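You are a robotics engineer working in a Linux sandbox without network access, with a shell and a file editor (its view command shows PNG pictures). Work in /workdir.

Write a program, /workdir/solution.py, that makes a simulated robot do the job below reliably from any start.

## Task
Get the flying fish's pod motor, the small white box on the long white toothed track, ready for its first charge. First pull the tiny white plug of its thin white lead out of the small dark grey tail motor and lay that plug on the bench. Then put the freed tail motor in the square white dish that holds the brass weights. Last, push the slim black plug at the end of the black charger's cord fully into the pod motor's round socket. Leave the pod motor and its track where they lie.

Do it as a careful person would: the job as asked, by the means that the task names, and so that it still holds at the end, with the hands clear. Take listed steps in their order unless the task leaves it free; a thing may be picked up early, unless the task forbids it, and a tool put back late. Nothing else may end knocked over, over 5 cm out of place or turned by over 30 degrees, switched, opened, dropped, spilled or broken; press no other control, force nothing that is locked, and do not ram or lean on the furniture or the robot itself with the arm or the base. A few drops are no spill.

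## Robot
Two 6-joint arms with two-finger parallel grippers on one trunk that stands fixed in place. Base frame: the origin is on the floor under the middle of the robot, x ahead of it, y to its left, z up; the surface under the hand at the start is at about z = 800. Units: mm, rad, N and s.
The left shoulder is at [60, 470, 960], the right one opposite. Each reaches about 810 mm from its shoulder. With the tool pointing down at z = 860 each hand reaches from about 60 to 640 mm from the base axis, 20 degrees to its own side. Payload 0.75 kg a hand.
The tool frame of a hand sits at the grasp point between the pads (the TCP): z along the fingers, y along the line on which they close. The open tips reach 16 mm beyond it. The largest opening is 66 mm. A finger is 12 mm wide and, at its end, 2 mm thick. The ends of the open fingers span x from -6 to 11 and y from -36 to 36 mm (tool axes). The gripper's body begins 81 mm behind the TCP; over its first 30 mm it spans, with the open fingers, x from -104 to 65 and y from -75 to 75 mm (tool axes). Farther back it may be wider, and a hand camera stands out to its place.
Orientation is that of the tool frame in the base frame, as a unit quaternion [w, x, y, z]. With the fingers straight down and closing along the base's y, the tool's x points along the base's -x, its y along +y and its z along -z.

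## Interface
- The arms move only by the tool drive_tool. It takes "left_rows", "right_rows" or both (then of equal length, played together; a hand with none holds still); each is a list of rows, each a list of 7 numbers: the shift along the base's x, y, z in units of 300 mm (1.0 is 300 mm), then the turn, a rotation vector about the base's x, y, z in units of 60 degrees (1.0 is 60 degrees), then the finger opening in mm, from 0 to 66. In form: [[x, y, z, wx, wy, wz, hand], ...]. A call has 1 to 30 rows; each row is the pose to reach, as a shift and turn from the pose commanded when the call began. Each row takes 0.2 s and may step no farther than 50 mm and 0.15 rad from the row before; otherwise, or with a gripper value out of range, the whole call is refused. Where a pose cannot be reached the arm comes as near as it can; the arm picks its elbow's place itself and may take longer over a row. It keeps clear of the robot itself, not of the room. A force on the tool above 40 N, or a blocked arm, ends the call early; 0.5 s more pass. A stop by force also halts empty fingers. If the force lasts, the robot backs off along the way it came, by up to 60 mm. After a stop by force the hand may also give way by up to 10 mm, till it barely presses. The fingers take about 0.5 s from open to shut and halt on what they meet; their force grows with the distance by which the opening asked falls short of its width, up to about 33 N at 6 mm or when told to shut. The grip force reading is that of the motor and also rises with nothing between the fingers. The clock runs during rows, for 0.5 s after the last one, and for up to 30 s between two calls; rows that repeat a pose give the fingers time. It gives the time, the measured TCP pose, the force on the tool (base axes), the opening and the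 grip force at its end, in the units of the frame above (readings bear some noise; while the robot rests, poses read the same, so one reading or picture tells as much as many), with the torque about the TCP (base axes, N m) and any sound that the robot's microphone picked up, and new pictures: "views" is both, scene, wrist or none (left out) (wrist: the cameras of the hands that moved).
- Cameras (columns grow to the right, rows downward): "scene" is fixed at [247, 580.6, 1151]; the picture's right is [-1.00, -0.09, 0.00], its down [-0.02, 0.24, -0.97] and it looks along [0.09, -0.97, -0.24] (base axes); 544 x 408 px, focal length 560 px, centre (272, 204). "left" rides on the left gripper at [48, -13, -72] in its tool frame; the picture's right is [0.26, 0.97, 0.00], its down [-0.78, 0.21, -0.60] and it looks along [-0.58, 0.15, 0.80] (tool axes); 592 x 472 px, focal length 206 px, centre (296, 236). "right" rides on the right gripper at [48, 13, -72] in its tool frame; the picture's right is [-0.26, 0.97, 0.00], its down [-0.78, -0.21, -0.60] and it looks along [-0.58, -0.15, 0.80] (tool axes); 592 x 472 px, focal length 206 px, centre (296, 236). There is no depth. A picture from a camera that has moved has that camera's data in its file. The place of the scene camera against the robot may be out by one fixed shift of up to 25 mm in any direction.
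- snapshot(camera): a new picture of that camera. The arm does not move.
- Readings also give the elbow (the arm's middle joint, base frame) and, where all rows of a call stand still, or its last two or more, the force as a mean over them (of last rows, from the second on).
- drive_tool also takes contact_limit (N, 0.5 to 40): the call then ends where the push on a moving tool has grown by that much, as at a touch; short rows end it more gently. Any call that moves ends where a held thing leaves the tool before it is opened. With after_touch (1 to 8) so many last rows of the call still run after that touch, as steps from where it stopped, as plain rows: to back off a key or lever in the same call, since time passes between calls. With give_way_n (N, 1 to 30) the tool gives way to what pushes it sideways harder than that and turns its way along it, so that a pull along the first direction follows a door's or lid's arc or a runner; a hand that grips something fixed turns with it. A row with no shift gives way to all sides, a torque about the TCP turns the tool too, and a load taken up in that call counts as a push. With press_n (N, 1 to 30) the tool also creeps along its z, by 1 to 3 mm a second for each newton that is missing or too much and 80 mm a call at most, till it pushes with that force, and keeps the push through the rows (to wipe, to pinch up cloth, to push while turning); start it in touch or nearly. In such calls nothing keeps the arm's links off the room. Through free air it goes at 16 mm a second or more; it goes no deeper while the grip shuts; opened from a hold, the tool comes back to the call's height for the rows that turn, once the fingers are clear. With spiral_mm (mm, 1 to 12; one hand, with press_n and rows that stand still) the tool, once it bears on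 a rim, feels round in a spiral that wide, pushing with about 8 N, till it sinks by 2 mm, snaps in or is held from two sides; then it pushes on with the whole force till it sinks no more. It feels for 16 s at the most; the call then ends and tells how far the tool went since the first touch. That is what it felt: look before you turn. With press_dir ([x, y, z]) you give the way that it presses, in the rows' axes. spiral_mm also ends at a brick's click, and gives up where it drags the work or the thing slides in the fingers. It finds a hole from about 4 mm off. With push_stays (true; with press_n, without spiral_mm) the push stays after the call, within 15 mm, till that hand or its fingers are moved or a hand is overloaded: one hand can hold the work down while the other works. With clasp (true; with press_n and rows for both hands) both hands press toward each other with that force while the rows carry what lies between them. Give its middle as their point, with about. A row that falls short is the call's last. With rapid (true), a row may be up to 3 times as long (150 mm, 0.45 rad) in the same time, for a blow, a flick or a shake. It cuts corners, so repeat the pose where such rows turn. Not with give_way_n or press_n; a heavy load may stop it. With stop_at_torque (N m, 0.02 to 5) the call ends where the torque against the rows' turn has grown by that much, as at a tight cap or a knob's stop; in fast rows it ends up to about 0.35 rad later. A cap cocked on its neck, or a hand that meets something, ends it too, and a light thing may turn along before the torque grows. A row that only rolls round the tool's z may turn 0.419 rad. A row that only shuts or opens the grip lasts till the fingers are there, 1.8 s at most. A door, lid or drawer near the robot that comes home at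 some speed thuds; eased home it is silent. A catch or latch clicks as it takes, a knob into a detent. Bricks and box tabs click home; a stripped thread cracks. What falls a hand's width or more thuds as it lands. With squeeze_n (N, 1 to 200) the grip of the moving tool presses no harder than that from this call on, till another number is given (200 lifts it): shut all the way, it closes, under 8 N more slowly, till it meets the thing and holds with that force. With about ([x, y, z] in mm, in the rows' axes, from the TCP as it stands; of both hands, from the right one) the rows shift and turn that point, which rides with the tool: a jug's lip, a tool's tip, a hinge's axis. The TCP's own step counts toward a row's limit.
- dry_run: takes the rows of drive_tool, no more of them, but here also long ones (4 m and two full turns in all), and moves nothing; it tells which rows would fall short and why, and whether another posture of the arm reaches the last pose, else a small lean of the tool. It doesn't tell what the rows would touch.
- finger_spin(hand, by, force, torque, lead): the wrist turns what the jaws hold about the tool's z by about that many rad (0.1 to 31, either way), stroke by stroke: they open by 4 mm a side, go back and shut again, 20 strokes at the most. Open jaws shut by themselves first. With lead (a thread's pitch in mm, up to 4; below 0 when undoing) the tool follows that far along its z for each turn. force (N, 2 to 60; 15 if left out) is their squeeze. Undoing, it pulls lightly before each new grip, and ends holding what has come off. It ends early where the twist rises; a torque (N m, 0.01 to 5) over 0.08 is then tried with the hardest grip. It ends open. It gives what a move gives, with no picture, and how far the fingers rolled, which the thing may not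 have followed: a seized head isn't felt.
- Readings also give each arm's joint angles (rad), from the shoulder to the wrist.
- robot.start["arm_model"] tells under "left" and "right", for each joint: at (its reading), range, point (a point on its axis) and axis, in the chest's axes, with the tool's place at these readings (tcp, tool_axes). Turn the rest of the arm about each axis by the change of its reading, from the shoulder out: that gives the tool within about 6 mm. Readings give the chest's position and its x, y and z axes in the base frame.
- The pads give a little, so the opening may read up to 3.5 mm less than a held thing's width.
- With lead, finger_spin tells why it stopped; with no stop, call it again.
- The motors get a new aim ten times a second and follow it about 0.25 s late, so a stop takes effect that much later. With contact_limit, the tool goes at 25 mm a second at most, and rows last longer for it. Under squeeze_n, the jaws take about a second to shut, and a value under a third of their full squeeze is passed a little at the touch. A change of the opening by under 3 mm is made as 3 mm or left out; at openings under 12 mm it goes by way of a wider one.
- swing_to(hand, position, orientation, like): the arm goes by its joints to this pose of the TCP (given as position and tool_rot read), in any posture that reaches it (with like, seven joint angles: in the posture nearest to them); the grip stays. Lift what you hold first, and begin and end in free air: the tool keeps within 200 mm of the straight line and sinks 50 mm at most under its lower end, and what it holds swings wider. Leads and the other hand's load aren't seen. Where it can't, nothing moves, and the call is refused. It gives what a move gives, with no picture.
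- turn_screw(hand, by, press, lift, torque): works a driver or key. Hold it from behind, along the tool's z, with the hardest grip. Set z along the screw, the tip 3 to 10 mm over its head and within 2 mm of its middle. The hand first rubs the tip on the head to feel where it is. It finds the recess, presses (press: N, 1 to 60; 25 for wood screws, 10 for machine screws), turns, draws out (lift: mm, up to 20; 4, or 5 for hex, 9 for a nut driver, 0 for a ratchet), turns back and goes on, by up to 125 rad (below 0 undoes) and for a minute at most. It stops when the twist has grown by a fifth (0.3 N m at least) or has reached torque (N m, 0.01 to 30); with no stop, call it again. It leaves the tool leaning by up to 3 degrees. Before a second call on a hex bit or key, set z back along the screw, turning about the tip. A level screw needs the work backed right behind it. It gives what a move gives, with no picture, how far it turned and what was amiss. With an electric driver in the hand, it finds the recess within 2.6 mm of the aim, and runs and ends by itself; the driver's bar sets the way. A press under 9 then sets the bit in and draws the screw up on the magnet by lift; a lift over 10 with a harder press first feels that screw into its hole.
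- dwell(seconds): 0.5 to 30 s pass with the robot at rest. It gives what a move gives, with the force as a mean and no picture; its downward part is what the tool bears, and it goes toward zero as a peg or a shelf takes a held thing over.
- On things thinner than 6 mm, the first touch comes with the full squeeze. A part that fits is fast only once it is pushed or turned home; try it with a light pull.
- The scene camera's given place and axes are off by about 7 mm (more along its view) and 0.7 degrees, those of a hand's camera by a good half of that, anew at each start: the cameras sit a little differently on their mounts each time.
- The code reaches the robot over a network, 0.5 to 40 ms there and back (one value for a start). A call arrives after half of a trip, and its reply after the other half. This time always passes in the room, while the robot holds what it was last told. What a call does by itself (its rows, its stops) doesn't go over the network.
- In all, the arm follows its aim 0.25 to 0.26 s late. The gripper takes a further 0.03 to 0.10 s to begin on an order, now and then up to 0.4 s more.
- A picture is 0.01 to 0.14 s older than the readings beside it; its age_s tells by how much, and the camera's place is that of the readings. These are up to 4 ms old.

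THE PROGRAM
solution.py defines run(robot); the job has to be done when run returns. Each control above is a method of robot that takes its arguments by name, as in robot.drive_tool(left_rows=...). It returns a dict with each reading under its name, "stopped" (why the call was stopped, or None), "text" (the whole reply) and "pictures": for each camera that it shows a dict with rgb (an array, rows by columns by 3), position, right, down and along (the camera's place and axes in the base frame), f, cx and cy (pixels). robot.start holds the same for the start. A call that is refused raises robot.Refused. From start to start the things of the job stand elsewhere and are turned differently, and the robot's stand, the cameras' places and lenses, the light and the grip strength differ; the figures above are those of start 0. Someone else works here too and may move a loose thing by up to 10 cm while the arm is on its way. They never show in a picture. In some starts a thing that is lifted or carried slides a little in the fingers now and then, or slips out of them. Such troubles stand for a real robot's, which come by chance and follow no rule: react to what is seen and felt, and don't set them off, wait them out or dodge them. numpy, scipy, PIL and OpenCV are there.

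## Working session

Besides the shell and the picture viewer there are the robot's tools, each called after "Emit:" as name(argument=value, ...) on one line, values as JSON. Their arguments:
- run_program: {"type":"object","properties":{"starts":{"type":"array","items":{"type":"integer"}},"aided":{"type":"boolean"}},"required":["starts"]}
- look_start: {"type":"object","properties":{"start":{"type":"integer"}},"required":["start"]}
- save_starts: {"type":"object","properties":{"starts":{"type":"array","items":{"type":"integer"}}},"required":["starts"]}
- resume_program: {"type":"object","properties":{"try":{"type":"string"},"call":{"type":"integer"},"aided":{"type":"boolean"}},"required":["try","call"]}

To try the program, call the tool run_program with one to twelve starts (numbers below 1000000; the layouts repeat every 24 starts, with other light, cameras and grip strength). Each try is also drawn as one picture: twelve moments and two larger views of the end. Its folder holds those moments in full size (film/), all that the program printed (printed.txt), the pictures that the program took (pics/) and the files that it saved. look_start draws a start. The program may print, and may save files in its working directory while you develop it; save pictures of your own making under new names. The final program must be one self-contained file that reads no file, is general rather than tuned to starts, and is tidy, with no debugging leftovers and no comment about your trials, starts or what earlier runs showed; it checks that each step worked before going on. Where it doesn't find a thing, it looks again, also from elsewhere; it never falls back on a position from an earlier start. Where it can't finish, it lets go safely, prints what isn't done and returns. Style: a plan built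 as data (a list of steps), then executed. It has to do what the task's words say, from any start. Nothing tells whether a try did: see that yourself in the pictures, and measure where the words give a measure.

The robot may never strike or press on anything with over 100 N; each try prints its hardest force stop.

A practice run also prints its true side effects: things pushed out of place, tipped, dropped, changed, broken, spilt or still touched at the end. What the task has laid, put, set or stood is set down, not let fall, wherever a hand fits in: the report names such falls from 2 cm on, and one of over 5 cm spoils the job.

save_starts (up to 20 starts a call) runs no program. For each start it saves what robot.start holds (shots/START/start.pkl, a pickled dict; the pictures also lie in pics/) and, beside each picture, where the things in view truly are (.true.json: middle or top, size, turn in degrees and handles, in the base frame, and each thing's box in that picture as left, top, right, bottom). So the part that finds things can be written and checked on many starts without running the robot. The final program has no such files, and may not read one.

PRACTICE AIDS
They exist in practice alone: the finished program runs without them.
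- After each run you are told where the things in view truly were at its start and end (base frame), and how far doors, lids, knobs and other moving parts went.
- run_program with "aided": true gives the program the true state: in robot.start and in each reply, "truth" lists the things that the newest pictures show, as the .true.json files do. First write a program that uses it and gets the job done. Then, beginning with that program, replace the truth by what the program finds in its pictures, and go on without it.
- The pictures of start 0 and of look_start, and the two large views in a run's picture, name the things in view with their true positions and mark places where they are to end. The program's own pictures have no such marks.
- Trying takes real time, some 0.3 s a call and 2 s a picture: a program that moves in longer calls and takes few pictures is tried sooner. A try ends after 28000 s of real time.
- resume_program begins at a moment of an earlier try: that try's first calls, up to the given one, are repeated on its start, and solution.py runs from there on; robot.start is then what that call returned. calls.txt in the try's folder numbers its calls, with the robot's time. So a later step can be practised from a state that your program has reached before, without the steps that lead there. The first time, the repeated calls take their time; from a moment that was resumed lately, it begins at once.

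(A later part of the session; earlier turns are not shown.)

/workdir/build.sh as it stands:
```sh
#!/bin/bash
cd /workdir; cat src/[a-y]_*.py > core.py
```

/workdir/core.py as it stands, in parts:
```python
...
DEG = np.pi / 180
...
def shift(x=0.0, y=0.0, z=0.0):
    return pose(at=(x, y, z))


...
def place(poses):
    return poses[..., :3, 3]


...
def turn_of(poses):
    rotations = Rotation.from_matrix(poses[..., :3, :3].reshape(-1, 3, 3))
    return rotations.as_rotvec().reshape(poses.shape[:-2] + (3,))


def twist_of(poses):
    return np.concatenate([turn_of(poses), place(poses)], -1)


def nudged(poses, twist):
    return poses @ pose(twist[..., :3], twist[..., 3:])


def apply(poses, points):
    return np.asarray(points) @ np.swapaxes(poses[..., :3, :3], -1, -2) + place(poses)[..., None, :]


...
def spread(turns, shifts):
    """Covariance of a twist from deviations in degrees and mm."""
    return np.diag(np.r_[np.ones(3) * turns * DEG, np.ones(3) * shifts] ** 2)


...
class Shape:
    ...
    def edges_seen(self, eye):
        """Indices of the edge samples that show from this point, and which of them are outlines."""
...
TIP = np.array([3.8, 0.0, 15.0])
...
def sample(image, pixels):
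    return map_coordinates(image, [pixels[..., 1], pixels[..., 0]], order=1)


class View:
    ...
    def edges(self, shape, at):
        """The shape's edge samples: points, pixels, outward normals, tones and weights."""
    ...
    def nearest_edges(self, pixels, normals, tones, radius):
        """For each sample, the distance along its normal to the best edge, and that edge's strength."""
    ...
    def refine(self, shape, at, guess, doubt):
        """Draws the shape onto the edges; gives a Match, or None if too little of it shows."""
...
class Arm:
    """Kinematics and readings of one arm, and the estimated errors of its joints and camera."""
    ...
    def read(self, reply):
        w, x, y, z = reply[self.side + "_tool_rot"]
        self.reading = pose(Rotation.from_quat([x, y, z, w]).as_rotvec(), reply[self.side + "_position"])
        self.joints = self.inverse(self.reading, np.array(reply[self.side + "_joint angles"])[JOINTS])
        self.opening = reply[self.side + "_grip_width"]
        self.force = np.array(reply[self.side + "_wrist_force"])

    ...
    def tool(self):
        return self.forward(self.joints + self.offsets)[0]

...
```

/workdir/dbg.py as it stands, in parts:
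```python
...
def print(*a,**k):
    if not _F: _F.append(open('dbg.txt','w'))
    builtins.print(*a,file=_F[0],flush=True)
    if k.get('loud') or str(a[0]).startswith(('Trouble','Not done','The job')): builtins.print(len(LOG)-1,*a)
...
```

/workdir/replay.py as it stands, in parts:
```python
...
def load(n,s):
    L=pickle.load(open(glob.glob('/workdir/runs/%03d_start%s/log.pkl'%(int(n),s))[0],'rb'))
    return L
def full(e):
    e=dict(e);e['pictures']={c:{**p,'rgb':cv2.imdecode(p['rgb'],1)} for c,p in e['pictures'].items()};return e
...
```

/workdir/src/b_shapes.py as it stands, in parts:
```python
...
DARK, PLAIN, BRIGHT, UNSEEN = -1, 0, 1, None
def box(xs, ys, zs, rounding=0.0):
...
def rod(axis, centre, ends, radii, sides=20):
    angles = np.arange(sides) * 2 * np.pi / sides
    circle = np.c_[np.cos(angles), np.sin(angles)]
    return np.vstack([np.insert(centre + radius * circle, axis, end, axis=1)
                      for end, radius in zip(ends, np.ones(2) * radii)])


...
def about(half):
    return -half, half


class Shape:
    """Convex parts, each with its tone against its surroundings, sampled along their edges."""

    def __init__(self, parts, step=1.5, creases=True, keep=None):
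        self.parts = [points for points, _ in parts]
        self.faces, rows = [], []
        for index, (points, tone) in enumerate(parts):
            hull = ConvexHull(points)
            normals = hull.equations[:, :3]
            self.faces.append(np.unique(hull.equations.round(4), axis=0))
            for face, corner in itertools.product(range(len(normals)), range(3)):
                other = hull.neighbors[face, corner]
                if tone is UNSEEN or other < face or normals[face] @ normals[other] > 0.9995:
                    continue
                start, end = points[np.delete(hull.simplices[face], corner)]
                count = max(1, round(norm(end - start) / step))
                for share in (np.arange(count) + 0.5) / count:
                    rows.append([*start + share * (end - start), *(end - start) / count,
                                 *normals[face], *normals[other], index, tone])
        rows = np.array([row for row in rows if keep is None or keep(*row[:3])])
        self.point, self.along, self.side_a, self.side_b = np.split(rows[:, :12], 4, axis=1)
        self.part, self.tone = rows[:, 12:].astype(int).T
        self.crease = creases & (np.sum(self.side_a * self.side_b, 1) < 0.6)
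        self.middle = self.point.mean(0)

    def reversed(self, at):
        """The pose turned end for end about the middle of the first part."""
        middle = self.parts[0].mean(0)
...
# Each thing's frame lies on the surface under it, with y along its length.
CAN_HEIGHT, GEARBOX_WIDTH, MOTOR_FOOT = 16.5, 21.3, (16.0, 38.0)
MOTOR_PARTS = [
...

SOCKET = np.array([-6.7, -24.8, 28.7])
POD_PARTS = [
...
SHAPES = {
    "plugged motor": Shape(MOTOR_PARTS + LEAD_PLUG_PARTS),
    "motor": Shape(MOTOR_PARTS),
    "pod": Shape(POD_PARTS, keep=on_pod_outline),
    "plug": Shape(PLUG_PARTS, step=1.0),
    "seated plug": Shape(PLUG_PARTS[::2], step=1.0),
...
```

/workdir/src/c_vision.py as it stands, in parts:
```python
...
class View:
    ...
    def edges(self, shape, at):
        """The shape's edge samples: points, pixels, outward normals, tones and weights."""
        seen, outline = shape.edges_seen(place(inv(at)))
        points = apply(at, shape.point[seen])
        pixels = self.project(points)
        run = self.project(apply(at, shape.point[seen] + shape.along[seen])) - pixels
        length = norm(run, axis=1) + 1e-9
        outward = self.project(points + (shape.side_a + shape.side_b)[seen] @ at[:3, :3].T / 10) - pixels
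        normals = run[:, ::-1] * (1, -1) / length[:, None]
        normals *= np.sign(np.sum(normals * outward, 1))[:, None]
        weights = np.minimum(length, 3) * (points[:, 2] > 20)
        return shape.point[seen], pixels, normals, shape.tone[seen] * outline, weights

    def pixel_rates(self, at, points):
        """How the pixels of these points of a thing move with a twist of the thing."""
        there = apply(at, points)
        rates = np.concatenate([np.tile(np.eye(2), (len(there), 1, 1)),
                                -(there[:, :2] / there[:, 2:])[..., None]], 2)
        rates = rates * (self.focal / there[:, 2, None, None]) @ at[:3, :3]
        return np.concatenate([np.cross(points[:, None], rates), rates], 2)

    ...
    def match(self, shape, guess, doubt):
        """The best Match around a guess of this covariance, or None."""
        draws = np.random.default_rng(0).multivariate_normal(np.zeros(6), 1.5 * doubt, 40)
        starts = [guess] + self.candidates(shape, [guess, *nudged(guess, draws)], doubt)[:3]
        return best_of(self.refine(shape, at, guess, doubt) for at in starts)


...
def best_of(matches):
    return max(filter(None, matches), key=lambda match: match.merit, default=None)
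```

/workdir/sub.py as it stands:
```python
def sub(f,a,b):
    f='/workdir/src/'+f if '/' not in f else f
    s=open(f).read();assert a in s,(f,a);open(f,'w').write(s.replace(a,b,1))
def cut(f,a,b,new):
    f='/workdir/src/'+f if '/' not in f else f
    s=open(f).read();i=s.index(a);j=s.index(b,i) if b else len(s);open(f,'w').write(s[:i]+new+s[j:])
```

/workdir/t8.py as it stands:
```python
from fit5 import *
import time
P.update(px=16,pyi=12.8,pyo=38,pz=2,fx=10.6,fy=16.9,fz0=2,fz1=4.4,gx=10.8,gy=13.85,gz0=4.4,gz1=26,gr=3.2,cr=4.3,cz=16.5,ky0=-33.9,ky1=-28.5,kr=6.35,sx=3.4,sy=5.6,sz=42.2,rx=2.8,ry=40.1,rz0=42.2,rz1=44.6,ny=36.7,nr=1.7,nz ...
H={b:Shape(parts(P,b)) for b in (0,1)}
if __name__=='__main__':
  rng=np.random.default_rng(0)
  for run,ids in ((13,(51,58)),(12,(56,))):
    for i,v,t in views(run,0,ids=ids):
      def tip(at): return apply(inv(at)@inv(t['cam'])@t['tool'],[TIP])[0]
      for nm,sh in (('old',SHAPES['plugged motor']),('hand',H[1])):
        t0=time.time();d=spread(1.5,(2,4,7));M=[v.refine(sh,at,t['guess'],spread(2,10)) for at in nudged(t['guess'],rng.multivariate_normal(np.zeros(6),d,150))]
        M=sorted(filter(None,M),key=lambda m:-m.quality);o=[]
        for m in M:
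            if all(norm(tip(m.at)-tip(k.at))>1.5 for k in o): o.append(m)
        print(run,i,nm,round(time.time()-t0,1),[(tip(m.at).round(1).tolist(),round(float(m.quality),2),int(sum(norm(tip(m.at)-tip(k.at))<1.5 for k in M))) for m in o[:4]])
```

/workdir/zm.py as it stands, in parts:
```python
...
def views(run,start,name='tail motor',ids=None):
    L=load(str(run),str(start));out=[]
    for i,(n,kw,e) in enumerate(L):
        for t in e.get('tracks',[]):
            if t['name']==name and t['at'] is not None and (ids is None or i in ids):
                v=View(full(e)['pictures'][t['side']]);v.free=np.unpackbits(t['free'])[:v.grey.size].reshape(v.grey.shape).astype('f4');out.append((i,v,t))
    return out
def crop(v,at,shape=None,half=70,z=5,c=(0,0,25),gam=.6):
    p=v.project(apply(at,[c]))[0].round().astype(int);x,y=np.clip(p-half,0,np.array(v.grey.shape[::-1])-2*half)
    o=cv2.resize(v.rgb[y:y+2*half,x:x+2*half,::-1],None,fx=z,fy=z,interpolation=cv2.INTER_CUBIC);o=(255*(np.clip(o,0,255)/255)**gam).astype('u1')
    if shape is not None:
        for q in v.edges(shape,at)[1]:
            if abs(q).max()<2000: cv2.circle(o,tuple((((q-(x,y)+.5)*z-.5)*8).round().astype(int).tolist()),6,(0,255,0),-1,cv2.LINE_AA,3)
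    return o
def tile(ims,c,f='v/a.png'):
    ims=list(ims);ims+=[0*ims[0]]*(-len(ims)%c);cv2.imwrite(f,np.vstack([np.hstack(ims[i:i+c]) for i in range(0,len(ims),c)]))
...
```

Emit:
run_program(starts=[0])

```text
start 0: the program ran to its end; ended at 126 s after 87 calls; force stops 0; side effects: none; picture: runs/018_start0/film.png
truly, at the start (base frame, mm): tail motor middle [490.0, -130.0, 813.0], turned 0.0 degrees; parts dish middle [459.0, -18.0, 811.0], turned 95.0 degrees; charger plug middle [370.0, -261.0, 805.0], turned 0.0 degrees; pod motor middle [354.0, -24.0, 823.0], turned 0.0 degrees; toothed track middle [350.0, -25.0, 802.0], slid to -0.0 (shut -130.0, open 140.0); brass ballast weight middle [439.0, -20.0, 811.0], turned 95.0 degrees; brass ballast weight middle [457.0, 2.0, 811.0], turned 95.0 degrees; brass ballast weight middle [481.0, -36.0, 811.0], turned 95.0 degrees; rocker arm middle [490.0, -130.0, 840.0], turned to 0.0 degrees (shut 0.0, open 35.0); battery lid catch middle [493.0, 177.0, 832.0], slid to 0.0 (shut 0.0, open 7.0); charger cord middle [346.0, -399.0, 803.0]; battery lid middle [496.0, 210.0, 829.0], turned to -0.0 degrees (shut 0.0, open 105.0); dive key middle [536.0, 177.0, 829.0], slid to -0.0 (shut 0.0, open 2.0); tail lead middle [524.0, -117.0, 804.0]; climb key middle [559.0, 177.0, 829.0], slid to -0.0 (shut 0.0, open 2.0); remote control middle [530.0, 210.0, 814.0], turned -90.0 degrees
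truly, at the end (base frame, mm): tail lead plug middle [490.0, -169.0, 817.0], turned 0.0 degrees; tail motor middle [490.0, -130.0, 813.0], turned 0.0 degrees; parts dish middle [462.0, -14.0, 811.0], turned 95.0 degrees; charger plug middle [370.0, -261.0, 805.0], turned 0.0 degrees; pod motor middle [354.0, -24.0, 823.0], turned 0.0 degrees; rocker arm middle [490.0, -130.0, 840.0], turned to 0.0 degrees (shut 0.0, open 35.0); brass ballast weight middle [442.0, -16.0, 811.0], turned 95.0 degrees; pod power switch middle [347.0, -16.0, 843.0], slid to 0.0 (shut 0.0, open 6.0); brass ballast weight middle [484.0, -32.0, 811.0], turned 95.0 degrees; toothed track middle [350.0, -25.0, 802.0], slid to -0.0 (shut -130.0, open 140.0); brass ballast weight middle [460.0, 6.0, 811.0], turned 95.0 degrees; tail lead middle [525.0, -116.0, 804.0]; battery lid catch middle [493.0, 177.0, 832.0], slid to 0.0 (shut 0.0, open 7.0); battery lid middle [496.0, 210.0, 829.0], turned to -0.0 degrees (shut 0.0, open 105.0); dive key middle [536.0, 177.0, 829.0], slid to -0.0 (shut 0.0, open 2.0); climb key middle [559.0, 177.0, 829.0], slid to -0.0 (shut 0.0, open 2.0)
truly, parts that move: toothed track slides from -130 (shut) to 140 (open) mm: -0 at the start, -0 to -0 on the way, -0 at the end; rocker arm turns from 0 (shut) to 35 (open) degrees: 0 at the start, 0 to 0 on the way, 0 at the end; battery lid catch slides from 0 (shut) to 7 (open) mm: 0 at the start, 0 to 0 on the way, 0 at the end; battery lid turns from 0 (shut) to 105 (open) degrees: -0 at the start, -0 to -0 on the way, -0 at the end; dive key slides from 0 (shut) to 2 (open) mm: -0 at the start, -0 to -0 on the way, -0 at the end; climb key slides from 0 (shut) to 2 (open) mm: -0 at the start, -0 to -0 on the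 way, -0 at the end; tail right key slides from 0 (shut) to 2 (open) mm: -0 at the start, -0 to -0 on the way, -0 at the end; remote power switch slides from 0 (shut) to 8 (open) mm: 0 at the start, 0 to 0 on the way, 0 at the end
22 RES 32 [(15.3, 6), (11.7, 6), (9.3, 6), (6.0, 6), (3.1, 6), (2.9, 12), (2.7, 15), (2.6, 19)] 3.7 [0.539, 0.011, -0.842]
38 RES 15 [(12.9, 5), (10.8, 5), (7.6, 6), (4.8, 6), (2.1, 6), (1.6, 11), (1.5, 15), (1.5, 20)] 2.1 [0.26, 0.002, -0.966]
54 RES 0 [(14.3, 6), (10.8, 5), (9.1, 6), (4.2, 4), (0.8, 6), (0.0, 8), (-0.5, 17), (-0.7, 17)] -0.3 [0.001, 0.001, -1.0]
70 RES -15 [(19.6, 9), (19.4, 12), (19.1, 13), (18.7, 15), (1.8, 5), (1.0, 13), (0.9, 17)] -0.1 [-0.261, 0.007, -0.965]
86 RES -30 [(14.2, 4), (11.8, 5), (8.8, 4), (5.4, 6), (2.5, 5), (1.7, 11), (1.6, 16), (1.6, 19)] 0.9 [-0.515, 0.007, -0.857]
```

```bash
cd /workdir; cat > t9.py <<'E'
from t8 import *
rng=np.random.default_rng(0);ims=[]
for i,v,t in views(13,0,ids=(58,)):
    def tip(at): return apply(inv(at)@inv(t['cam'])@t['tool'],[TIP])[0]
    sh=H[1];g=t['guess']@shift(z=6)
    M=[v.refine(sh,at,g,spread(2,10)) for at in nudged(g,rng.multivariate_normal(np.zeros(6),spread(2.5,(2,4,4)),400))]
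    M=sorted(filter(None,M),key=lambda m:-m.quality)
    for m in (M[0],[m for m in M if tip(m.at)[2]<5][0]):
        print(tip(m.at),m.quality,turn_of(inv(t['guess'])@m.at)/DEG);ims.append(crop(v,m.at,sh,half=100,z=4,c=(0,-10,25)))
tile(ims,2)
E
python3 t9.py
```

```text
[ -1.5  -40.01   5.81] 0.6425923843162066 [ 2.15  0.37 -0.35]
[ -1.8  -40.22   3.83] 0.5613567420004587 [-2.5   0.23  0.34]
```

View /workdir/v/a.png

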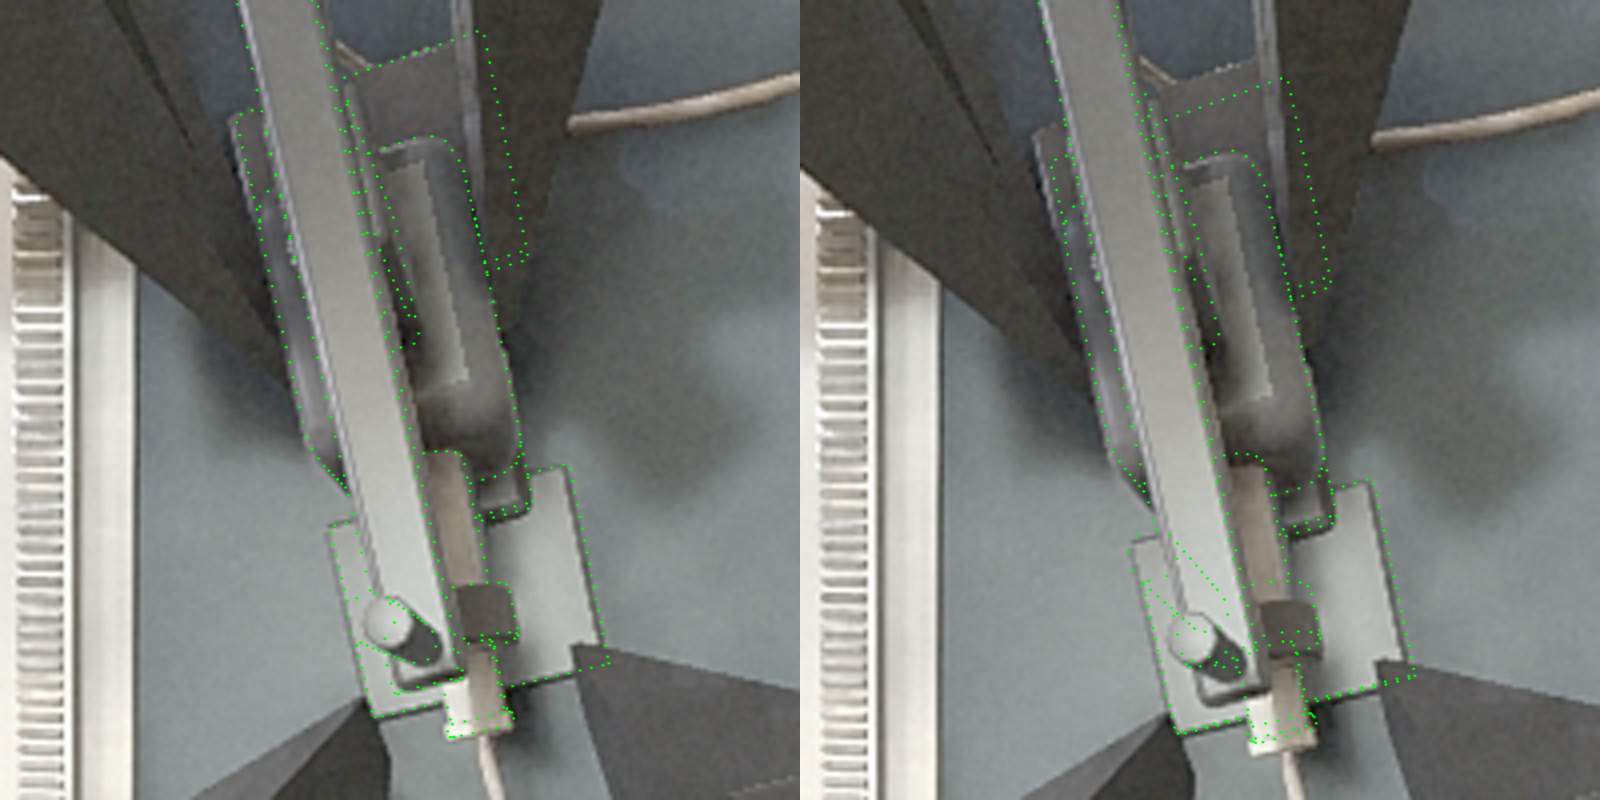

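```bash
cd /workdir; cat > t9.py <<'E'
from t8 import *
rng=np.random.default_rng(0)
def tipf(t): return lambda at: apply(inv(at)@inv(t['cam'])@t['tool'],[TIP])[0]
def dense(v,sh,g,n,d):
    M=[v.refine(sh,at,g,spread(2,10)) for at in nudged(g,rng.multivariate_normal(np.zeros(6),d,n))]
    return sorted(filter(None,M),key=lambda m:-m.quality)
out=[]
for run,start,last,ids,dz in ((13,0,58,(51,53,55,58),6),(12,0,56,(47,49,51,54,56),0)):
    L=load(str(run),str(start));V={i:(v,t) for i,v,t in views(run,start,ids=ids)}
    a=Arm('right',full(L[0][2]))
    def cam(i):
        a.read(L[i][2]);a.offsets=np.array([-1.5,.2,-.5,3.2,2.8,.1])*DEG;t=V[i][1];return a.tool@inv(t['tool'])@t['cam']
    v,t=V[last];M=dense(v,H[1],t['guess']@shift(z=dz),300,spread(2.5,(2,4,3)));true=cam(last)@[m for m in M if abs(tipf(t)(m.at)[2]-(5.5 if run==13 else 11))<1.5][0].at
    for i in ids:
        v,t=V[i];g=inv(cam(i))@true
        near=dense(v,H[1],g,40,spread(.7,1.5));far=dense(v,H[1],g,200,spread(2,(2,4,7)))
        print(run,i,'chain',tipf(t)(g),'near',[(tipf(t)(m.at).round(1).tolist(),round(float(m.quality),2)) for m in near[:1]],'far',[(tipf(t)(m.at).round(1).tolist(),round(float(m.quality),2)) for m in far[:2]],flush=True)
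        out.append((run,start,i,g,[m.at for m in near+far]))
pickle.dump(out,open('cand.pkl','wb'))
E
python3 t9.py
```

```text
13 51 chain [ -3.97 -63.33  51.  ] near [([-4.2, -63.8, 55.0], 0.68)] far [([-4.2, -63.8, 54.9], 0.68), ([-4.1, -63.8, 55.4], 0.68)]
13 53 chain [  0.9  -60.85  46.94] near [([0.6, -62.0, 46.3], 0.68)] far [([0.6, -62.0, 46.2], 0.68), ([0.6, -62.1, 46.2], 0.68)]
13 55 chain [ -1.44 -38.12  13.13] near [([-1.3, -38.2, 13.4], 0.66)] far [([-1.2, -38.3, 14.1], 0.66), ([-0.8, -38.4, 14.8], 0.65)]
13 58 chain [ -1.49 -39.97   5.8 ] near [([-1.5, -40.0, 5.9], 0.64)] far [([-1.5, -40.0, 5.9], 0.64), ([-0.7, -40.5, 9.1], 0.64)]
12 47 chain [  0.61 -61.14  54.85] near [([0.6, -62.7, 57.8], 0.63)] far [([0.5, -62.2, 59.1], 0.63), ([0.6, -62.7, 57.8], 0.63)]
12 49 chain [ -2.22 -60.23  44.98] near [([-2.4, -61.9, 46.3], 0.64)] far [([-2.3, -61.9, 46.4], 0.64), ([-2.3, -61.9, 46.4], 0.64)]
12 51 chain [ -2.22 -40.29   8.61] near [([-1.6, -40.8, 10.5], 0.6)] far [([-1.7, -40.7, 10.7], 0.61), ([-1.8, -40.8, 10.7], 0.61)]
12 54 chain [ -1.24 -39.77  10.68] near [([-1.1, -39.8, 10.5], 0.61)] far [([-0.6, -40.1, 12.6], 0.61), ([-1.1, -39.8, 10.5], 0.61)]
12 56 chain [ -0.53 -39.92  12.47] near [([-0.1, -40.3, 14.6], 0.61)] far [([0.1, -40.4, 16.6], 0.62), ([0.2, -40.5, 17.0], 0.62)]
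```

```bash
cd /workdir; cat > t10.py <<'E'
from t8 import *
C=pickle.load(open('cand.pkl','rb'));res={}
for run,start,i,g,ats in C:
    _,v,t=views(run,start,ids=(i,))[0]
    tip=lambda at: apply(inv(at)@inv(t['cam'])@t['tool'],[TIP])[0]
    keep=[]
    for at in ats:
        if all(norm(twist_of(inv(k)@at)*[40,40,40,1,1,1])>.5 for k in keep): keep.append(at)
    S={}
    for at in keep:
        sh=H[1];seen,outl=sh.edges_seen(place(inv(at)));pts,px,n,tones,w=v.edges(sh,at);ok=(sample(v.free,px)>.99)&(w>0)
        d,s=v.nearest_edges(px,n,tones*0,1.5);w=w*ok
        along=np.abs(sh.along[seen][:,1])/norm(sh.along[seen],axis=1)>.8
        for sat in (.02,.04,.1):
          for tol in (1,.6):
            for cw in (1,3,8):
                ww=w*np.where(along,1,cw);S.setdefault((sat,tol,cw),[]).append(ww@(np.minimum(s/sat,1)*np.exp(-(d/tol)**2))/ww.sum())
    e=np.array([tip(at)-tip(g) for at in keep]);bad=(abs(e[:,2])>4)|(abs(e[:,1])>2.5)
    for k,s in S.items():
        s=np.array(s);res.setdefault(k,[]).append((e[s.argmax(),2],s[~bad].max()/s[bad].max()-1))
for k,r in res.items(): r=np.array(r);print(k,r[:,0].round(0).astype(int),(100*r[:,1]).round().astype(int),(100*r[:,1].mean()).round(1))
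E
python3 t10.py
```

```text
(0.02, 1, 1) [ 4 -1  0  0  4  1 -4  0  4] [-1  5  8  7 -2  3 -3  9 -1] 2.8
(0.02, 1, 3) [ 1 -1  1  0  2  1  0  0  0] [ 0  5 10  6  0  4  3 17  6] 5.7
(0.02, 1, 8) [ 1 -1  1  0  2  1  0  0  0] [ 1  5 12  7  2  6  8 18 11] 7.7
(0.02, 0.6, 1) [ 5 -1  4  3  7  5 -4  0  0] [-1  1  7  2 -5 -1 -6 12  0] 1.0
(0.02, 0.6, 3) [ 1 -1  1  3  5  3 -4  0  0] [ 3  3  9  1  0  4  0 21  9] 5.4
(0.02, 0.6, 8) [ 1 -1  1  0  2  3  0  0  0] [ 5  4 12  2  3  5  5 22 16] 8.3
(0.04, 1, 1) [ 4 -1  0  0  4  1 -4  0  4] [-1  6  7  7 -1  3 -1 11 -3] 3.1
(0.04, 1, 3) [ 4 -1  1  0  2  1  0  0  0] [-1  6  9  8  1  5  5 18  4] 6.0
(0.04, 1, 8) [ 1 -1  1  0  2  1  0  0  0] [ 0  7 11  9  3  6  9 19  9] 8.2
(0.04, 0.6, 1) [ 5 -1  4  3  7  5 -4  0  4] [-1  1  6  3 -5 -1 -5 14 -2] 1.2
(0.04, 0.6, 3) [ 1 -1  1  0  5  3  2  0  0] [ 2  3  7  2 -1  4  2 22  7] 5.3
(0.04, 0.6, 8) [1 0 1 0 2 2 2 0 0] [ 4  5 10  5  3  6  7 23 14] 8.5
(0.1, 1, 1) [ 4 -1  1  3  6  1  4  2  4] [-2  4  6  5 -2  3  4  9 -3] 2.7
(0.1, 1, 3) [4 3 1 0 2 1 0 0 4] [-2  4  8  5  1  5  6 19 -1] 5.1
(0.1, 1, 8) [4 0 1 0 2 1 0 0 0] [-1  6 11  8  3  7 12 21  6] 7.9
(0.1, 0.6, 1) [5 6 4 3 7 5 4 0 4] [-2 -1  7  6 -6 -2  1 15 -3] 1.7
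(0.1, 0.6, 3) [5 3 1 3 7 3 2 0 0] [ 0  2  5  3 -2  2  3 25  2] 4.5
(0.1, 0.6, 8) [1 0 1 0 0 2 0 0 0] [ 1  5  9  7  3  6  9 26 10] 8.5
```

```bash
cd /workdir; python3 - <<'E'
from sub import *
b='b_shapes.py'
cut(b,'CAN_HEIGHT, GEARBOX','SOCKET =','''CAN_HEIGHT, GEARBOX_WIDTH, MOTOR_FOOT = 16.5, 21.6, (16.0, 38.0)
MOTOR_PARTS = [
    (box(about(GEARBOX_WIDTH / 2), about(13.85), (4.4, 26), 3.2), PLAIN),
    (box(about(10.6), about(16.9), (2, 4.4)), PLAIN),
    (box(about(16), (-38, -12.8), (0, 2)), PLAIN),
    (box(about(16), (12.8, 38), (0, 2)), PLAIN),
    (rod(1, (0, CAN_HEIGHT), (-28.5, -13.85), 4.3), PLAIN),
    (rod(1, (0, CAN_HEIGHT), (-33.9, -28.5), 6.35), PLAIN),
    (box(about(3.4), about(5.6), (26, 42.2)), PLAIN),
    (box(about(2.8), about(40.1), (42.2, 44.6)), PLAIN),
    (rod(2, (0, 36.7), (44.6, 58.4), 1.7, 8), PLAIN),
    (rod(2, (0, -36.7), (44.6, 58.4), 1.7, 8), PLAIN)]
LEAD_PLUG_PARTS = [
    (box(about(3.1), (-42.3, -33.9), (14.7, 18.3)), BRIGHT),
    (box(about(3.6), (-43.5, -42.2), (14.3, 18.7)), BRIGHT)]

''')
sub(b,'''    """Convex parts, each with its tone against its surroundings, sampled along their edges."""

    def __init__(self, parts, step=1.5, creases=True, keep=None):''','''    """Convex parts, each with its tone against its surroundings, sampled along their edges.

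    A slim thing has few edges across its length; they count crosswise times as much as the others.
    """

    def __init__(self, parts, step=1.5, creases=True, keep=None, crosswise=1.0):''')
sub(b,'''        self.middle = self.point.mean(0)
''','''        self.middle = self.point.mean(0)
        lengthwise = np.abs(self.along[:, 1]) > 0.8 * norm(self.along, axis=1)
        self.importance = np.where(lengthwise, 1, crosswise) / np.sqrt(crosswise)
''')
sub(b,'Shape(MOTOR_PARTS + LEAD_PLUG_PARTS)','Shape(MOTOR_PARTS + LEAD_PLUG_PARTS, crosswise=6)')
sub(b,'"motor": Shape(MOTOR_PARTS)','"motor": Shape(MOTOR_PARTS, crosswise=6)')
c='c_vision.py'
sub(c,'weights = np.minimum(length, 3) * (points[:, 2] > 20)','weights = np.minimum(length, 3) * shape.importance[seen] * (points[:, 2] > 20)')
E
./build.sh; cat > t11.py <<'E'
from zm import *
import time
np.set_printoptions(precision=1,suppress=True,linewidth=200)
C=pickle.load(open('cand.pkl','rb'));sh=SHAPES['plugged motor']
def m0(v,g,d): return v.match(sh,g,d)
def valley(k,n,rounds):
    def f(v,g,d):
        best=v.match(sh,g,d);rng=np.random.default_rng(0)
        for _ in range(rounds):
            dr=rng.multivariate_normal(np.zeros(6),inv(inv(2*d)+best.information/k),n)
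            best=best_of([best,*(v.refine(sh,at,g,d) for at in nudged(best.at,dr))])
        return best
    return f
def swarm(n=1500,rounds=4,top=4):
    def f(v,g,d):
        rng=np.random.default_rng(0)
        pts,px,nm,tones,w=v.edges(sh,g);w=w*(sample(v.free,px)>.9)
        picks=np.searchsorted(np.cumsum(w),np.linspace(.002,.998,200)*w.sum())
        ang=np.arctan2(nm[:,1],nm[:,0])+np.pi*(tones==DARK);lay=(np.round(ang*16/(2*np.pi)).astype(int)%16+16*(tones==PLAIN))[picks]
        R=v.pixel_rates(g,pts[picks]);maps=v.coarse*(v.free>0)
        T=rng.multivariate_normal(np.zeros(6),2*d,n)
        for r in range(rounds+1):
            sp=np.clip((px[picks]+np.einsum('pij,nj->npi',R,T)).round().astype(int),0,np.array(v.grey.shape[::-1])-1)
            s=maps[lay,sp[...,1],sp[...,0]].mean(1)/100-.002*np.einsum('ni,ij,nj->n',T,inv(d),T)
            E=T[np.argsort(-s)[:50]]
            if r<rounds: T=np.vstack([E,E[rng.integers(50,size=n)]+rng.multivariate_normal(np.zeros(6),.4*np.cov(E.T),n)])
        return best_of(v.refine(sh,at,g,d) for at in [g,*nudged(g,E[[0,5,15,30][:top]])])
    return f
M=dict(base=m0,v30=valley(30,6,2),v300=valley(300,6,2),swarm=swarm(),swarm6=swarm(3000,6))
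R={k:[] for k in M};Tm={k:0 for k in M}
for run,start,i,g,ats in C:
    _,v,t=views(run,start,ids=(i,))[0];rng=np.random.default_rng(i)
    tip=lambda at: apply(inv(at)@inv(t['cam'])@t['tool'],[TIP])[0]
    for sc in (1,2):
      d=spread(.8*sc,2.5*sc)
      for gg in nudged(g,rng.multivariate_normal(np.zeros(6),d,4)):
        for k,f in M.items():
            t0=time.time();m=f(v,gg,d);Tm[k]+=time.time()-t0;R[k].append([*(tip(m.at)-tip(g)),m.quality,m.merit])
for k,r in R.items():
    r=np.array(r);print(k,'t%.2f'%(Tm[k]/len(r)),'rms',np.sqrt((r[:,:3]**2).mean(0)),'bad',(abs(r[:,2])>4).sum(),(abs(r[:,:2]).max(1)>2.5).sum(),'of',len(r),'q%.3f merit %.3f'%tuple(r[:,3:].mean(0)))
E
python3 t11.py
```

```text
base t0.17 rms [0.4 1.1 1.6] bad 4 3 of 72 q0.588 merit 0.267
v30 t0.41 rms [0.4 0.9 1.2] bad 2 0 of 72 q0.597 merit 0.274
v300 t0.41 rms [0.4 0.9 1.2] bad 3 0 of 72 q0.599 merit 0.275
swarm t0.15 rms [0.5 1.  2.1] bad 5 2 of 72 q0.590 merit 0.268
swarm6 t0.21 rms [0.6 1.  1.9] bad 6 3 of 72 q0.588 merit 0.267
```

```bash
cd /workdir; ls; wc -l src/*; cat build.sh mk.sh; cat src/a_geometry.py src/b_shapes.py
```

```text
an1.py
an2.py
body.py
build.sh
c1.py
c2.py
c3.py
c4.py
c5.py
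calib.py
cand.pkl
cf.py
core.py
d.sh
dbg.py
dbgv.py
exp.py
exp2.py
fit5.pkl
fit5.py
fit_dish.py
geo.py
hits.py
lag1.py
lag2.py
lib0.py
lib1.py
mk.sh
models0.py
mont.py
mount0.pkl
mounts.pkl
mounts_new.pkl
pics
replay.py
runs
sh.py
shots
show0.py
solution.py
src
start0
sub.py
summ.py
summ2.py
t1.py
t10.py
t11.py
t2.py
t3.py
t4.py
t5.py
t6.py
t7.py
t8.py
t9.py
tw.py
v
views0.pkl
views1.pkl
views2.pkl
views3.pkl
views4.pkl
zm.py
   98 src/a_geometry.py
  151 src/b_shapes.py
  186 src/c_vision.py
  157 src/d_arm.py
  163 src/e_world.py
  131 src/f_plan.py
  226 src/g_worker.py
  283 src/h_steps.py
 1395 total
#!/bin/bash
cd /workdir; cat src/[a-y]_*.py > core.py
#!/bin/bash
cd /workdir; ./build.sh; cat core.py dbg.py ${1:-exp.py} > solution.py; python3 -c "import solution"
"""Unplug the tail motor, put it in the dish and plug the charger into the pod motor.

The hand cameras match small solid models to the edges in their pictures. A Kalman filter turns
these matches into the poses of the things and into the errors of the arms' joint readings.
Lengths are in mm and angles in rad; a pose is a 4 x 4 matrix, a twist is (turn, shift).
"""
import collections
import contextlib
import itertools

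import cv2
import numpy as np
from numpy.lib.stride_tricks import sliding_window_view
from numpy.linalg import inv, norm
from scipy.ndimage import map_coordinates
from scipy.spatial import ConvexHull
from scipy.spatial.transform import Rotation

BENCH = 800.0
DEG = np.pi / 180
UP = np.array([0.0, 0.0, 1.0])


class Trouble(Exception):
    """A step did not work out."""


class Lost(Trouble):
    """A thing is not where it was expected."""

    def __init__(self, thing):
        super().__init__(f"the {thing.name} is not where it was expected")
        self.thing = thing


# ---------------------------------------------------------------- geometry

def pose(turn=(0, 0, 0), at=(0, 0, 0)):
    """Poses from rotation vectors and places; leading axes broadcast."""
    turn, at = np.broadcast_arrays(np.asarray(turn, float), np.asarray(at, float))
    result = np.zeros(turn.shape[:-1] + (4, 4))
    rotations = Rotation.from_rotvec(turn.reshape(-1, 3).copy()).as_matrix()
    result[..., :3, :3] = rotations.reshape(turn.shape + (3,))
    result[..., :3, 3] = at
    result[..., 3, 3] = 1
    return result


def shift(x=0.0, y=0.0, z=0.0):
    return pose(at=(x, y, z))


def upright(x, y, z, yaw):
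    x, y, z, yaw = np.broadcast_arrays(x, y, z, yaw)
    return pose(yaw[..., None] * UP, np.stack([x, y, z], -1))


def place(poses):
    return poses[..., :3, 3]


def yaw_of(poses):
    return np.arctan2(poses[..., 1, 0], poses[..., 0, 0])


def level(at, z):
    return upright(*place(at)[:2], z, yaw_of(at))


def turn_of(poses):
    rotations = Rotation.from_matrix(poses[..., :3, :3].reshape(-1, 3, 3))
    return rotations.as_rotvec().reshape(poses.shape[:-2] + (3,))


def twist_of(poses):
    return np.concatenate([turn_of(poses), place(poses)], -1)


def nudged(poses, twist):
    return poses @ pose(twist[..., :3], twist[..., 3:])


def apply(poses, points):
    return np.asarray(points) @ np.swapaxes(poses[..., :3, :3], -1, -2) + place(poses)[..., None, :]


def wrap(angle):
    return (angle + np.pi) % (2 * np.pi) - np.pi


def spread(turns, shifts):
    """Covariance of a twist from deviations in degrees and mm."""
    return np.diag(np.r_[np.ones(3) * turns * DEG, np.ones(3) * shifts] ** 2)


def grid(*axes):
    return [values.ravel() for values in np.meshgrid(*axes, indexing="ij")]


# ---------------------------------------------------------------- shapes

DARK, PLAIN, BRIGHT, UNSEEN = -1, 0, 1, None


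def box(xs, ys, zs, rounding=0.0):
    signs = np.array(list(itertools.product((-1, 1), repeat=3)))
    corners = np.array(list(itertools.product(xs, ys, zs)), float)
    if not rounding:
        return corners
    fan = (signs[1:] + 1) / norm(signs[1:] + 1, axis=1)[:, None]
    return (corners[:, None] + rounding * signs[:, None] * (fan - 1)).reshape(-1, 3)


def rod(axis, centre, ends, radii, sides=20):
    angles = np.arange(sides) * 2 * np.pi / sides
    circle = np.c_[np.cos(angles), np.sin(angles)]
    return np.vstack([np.insert(centre + radius * circle, axis, end, axis=1)
                      for end, radius in zip(ends, np.ones(2) * radii)])


def rounded_sheet(half, radius, height):
    arc = np.linspace(0, np.pi / 2, 5)
    corner = np.c_[half - radius * (1 - np.cos(arc)), half - radius * (1 - np.sin(arc)), [height] * 5]
    return np.vstack([corner * (x, y, z) for x in (1, -1) for y in (1, -1) for z in (1, 0.999)])


def about(half):
    return -half, half


class Shape:
    """Convex parts, each with its tone against its surroundings, sampled along their edges.

    A slim thing has few edges across its length; they count crosswise times as much as the others.
    """

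    def __init__(self, parts, step=1.5, creases=True, keep=None, crosswise=1.0):
        self.parts = [points for points, _ in parts]
        self.faces, rows = [], []
        for index, (points, tone) in enumerate(parts):
            hull = ConvexHull(points)
            normals = hull.equations[:, :3]
            self.faces.append(np.unique(hull.equations.round(4), axis=0))
            for face, corner in itertools.product(range(len(normals)), range(3)):
                other = hull.neighbors[face, corner]
                if tone is UNSEEN or other < face or normals[face] @ normals[other] > 0.9995:
                    continue
                start, end = points[np.delete(hull.simplices[face], corner)]
                count = max(1, round(norm(end - start) / step))
                for share in (np.arange(count) + 0.5) / count:
                    rows.append([*start + share * (end - start), *(end - start) / count,
                                 *normals[face], *normals[other], index, tone])
        rows = np.array([row for row in rows if keep is None or keep(*row[:3])])
        self.point, self.along, self.side_a, self.side_b = np.split(rows[:, :12], 4, axis=1)
        self.part, self.tone = rows[:, 12:].astype(int).T
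        self.crease = creases & (np.sum(self.side_a * self.side_b, 1) < 0.6)
        self.middle = self.point.mean(0)
        lengthwise = np.abs(self.along[:, 1]) > 0.8 * norm(self.along, axis=1)
        self.importance = np.where(lengthwise, 1, crosswise) / np.sqrt(crosswise)

    def reversed(self, at):
        """The pose turned end for end about the middle of the first part."""
        middle = self.parts[0].mean(0)
        return at @ shift(*middle) @ pose(np.pi * UP) @ shift(*-middle)

    def edges_seen(self, eye):
        """Indices of the edge samples that show from this point, and which of them are outlines."""
        sight = self.point - eye
        reach = norm(sight, axis=1)
        facing_a, facing_b = (-np.sum(sight * side, 1) / reach for side in (self.side_a, self.side_b))
        outline = facing_a * facing_b < 0
        seen = np.flatnonzero(outline | self.crease & (np.minimum(facing_a, facing_b) > 0.1))
        for index, faces in enumerate(self.faces):
            rate = sight[seen] @ faces[:, :3].T + 1e-9
            cut = -(faces[:, :3] @ eye + faces[:, 3] + 0.05) / rate
            enters = np.where(rate < 0, cut, -np.inf).max(1)
            leaves = np.where(rate > 0, cut, np.inf).min(1)
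            seen = seen[(enters >= np.minimum(leaves, 1)) | (self.part[seen] == index)]
        return seen, outline[seen]


# Each thing's frame lies on the surface under it, with y along its length.
CAN_HEIGHT, GEARBOX_WIDTH, MOTOR_FOOT = 16.5, 21.6, (16.0, 38.0)
MOTOR_PARTS = [
    (box(about(GEARBOX_WIDTH / 2), about(13.85), (4.4, 26), 3.2), PLAIN),
    (box(about(10.6), about(16.9), (2, 4.4)), PLAIN),
    (box(about(16), (-38, -12.8), (0, 2)), PLAIN),
    (box(about(16), (12.8, 38), (0, 2)), PLAIN),
    (rod(1, (0, CAN_HEIGHT), (-28.5, -13.85), 4.3), PLAIN),
    (rod(1, (0, CAN_HEIGHT), (-33.9, -28.5), 6.35), PLAIN),
    (box(about(3.4), about(5.6), (26, 42.2)), PLAIN),
    (box(about(2.8), about(40.1), (42.2, 44.6)), PLAIN),
    (rod(2, (0, 36.7), (44.6, 58.4), 1.7, 8), PLAIN),
    (rod(2, (0, -36.7), (44.6, 58.4), 1.7, 8), PLAIN)]
LEAD_PLUG_PARTS = [
    (box(about(3.1), (-42.3, -33.9), (14.7, 18.3)), BRIGHT),
    (box(about(3.6), (-43.5, -42.2), (14.3, 18.7)), BRIGHT)]

SOCKET = np.array([-6.7, -24.8, 28.7])
POD_PARTS = [
    (box((-15.2, 14.6), (SOCKET[1], 20.7), (19.5, 38.4)), BRIGHT),
    (box((-15.2, 14.6), (-18, 20.7), (6, 19.5)), UNSEEN),
    (box(about(12), about(27), (2, 13)), UNSEEN),
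    (rod(1, SOCKET[::2], SOCKET[1] + np.array([-0.1, 0]), 3.2), DARK),
    (box((-5.5, -0.9), (6.6, 9.9), (38.4, 44.2)), DARK),
    (box(about(11.1), about(170), (0, 0.3)), BRIGHT)]

PLUG_RADIUS, PLUG_SHOULDER, PLUG_TIP = 4.5, 11.7, 20.7
PLUG_PARTS = [
    (rod(1, (0, PLUG_RADIUS), (-9.1, PLUG_SHOULDER), PLUG_RADIUS), DARK),
    (rod(1, (0, PLUG_RADIUS), (PLUG_SHOULDER, PLUG_TIP), 1.4), BRIGHT),
    (rod(1, (0, PLUG_RADIUS), (-18.8, -9.1), (3.3, 4.25)), DARK)]

DISH_FLOOR, DISH_RIM, DISH_INSIDE = 4.0, 22.0, 45.5
DISH_PARTS = [(rounded_sheet(50, 10.8, DISH_RIM), BRIGHT), (rounded_sheet(47, 8, DISH_RIM), DARK)]

WEIGHT_RADIUS, WEIGHT_HEIGHT = 5.5, 14.0
WEIGHT_PARTS = [(rod(2, (0, 0), (0, WEIGHT_HEIGHT), WEIGHT_RADIUS), DARK)]


def on_pod_outline(x, y, z):
    """Leaves out the cut ends of the track and the seam between the two halves of the box."""
    return abs(y) < 169 and not (abs(z - 19.5) < 0.1 and y > -20)


SHAPES = {
    "plugged motor": Shape(MOTOR_PARTS + LEAD_PLUG_PARTS, crosswise=6),
    "motor": Shape(MOTOR_PARTS, crosswise=6),
    "pod": Shape(POD_PARTS, keep=on_pod_outline),
    "plug": Shape(PLUG_PARTS, step=1.0),
    "seated plug": Shape(PLUG_PARTS[::2], step=1.0),
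    "dish": Shape(DISH_PARTS, step=2.5, creases=False),
    "weight": Shape(WEIGHT_PARTS, creases=False)}

# The hand in its tool frame; a finger's y counts outward from its pad.
TIP = np.array([3.8, 0.0, 15.0])
FINGER_END = np.vstack([box((-1.15, 8.8), (0, 1.6), [15]), box((-16.75, 18.05), (4.15, 20.8), [-30])])
KNUCKLE = np.vstack([box((-17, 23), (4, 24), (-27, -30)), box(about(30), (4, 34), (-56, -81))])
HAND_BODY = [box(about(22), about(75), (-81, -112)), box((43, 67), about(30), (-65, -89)),
             box((-108, -22), about(24), (-108, -150)), box(about(36), about(36), (-112, -200))]


def pair(points, opening):
    return [(points + (0, opening / 2, 0)) * (1, side, 1) for side in (1, -1)]


def hand_parts(opening):
    return pair(FINGER_END, opening) + pair(KNUCKLE, opening) + HAND_BODY
```

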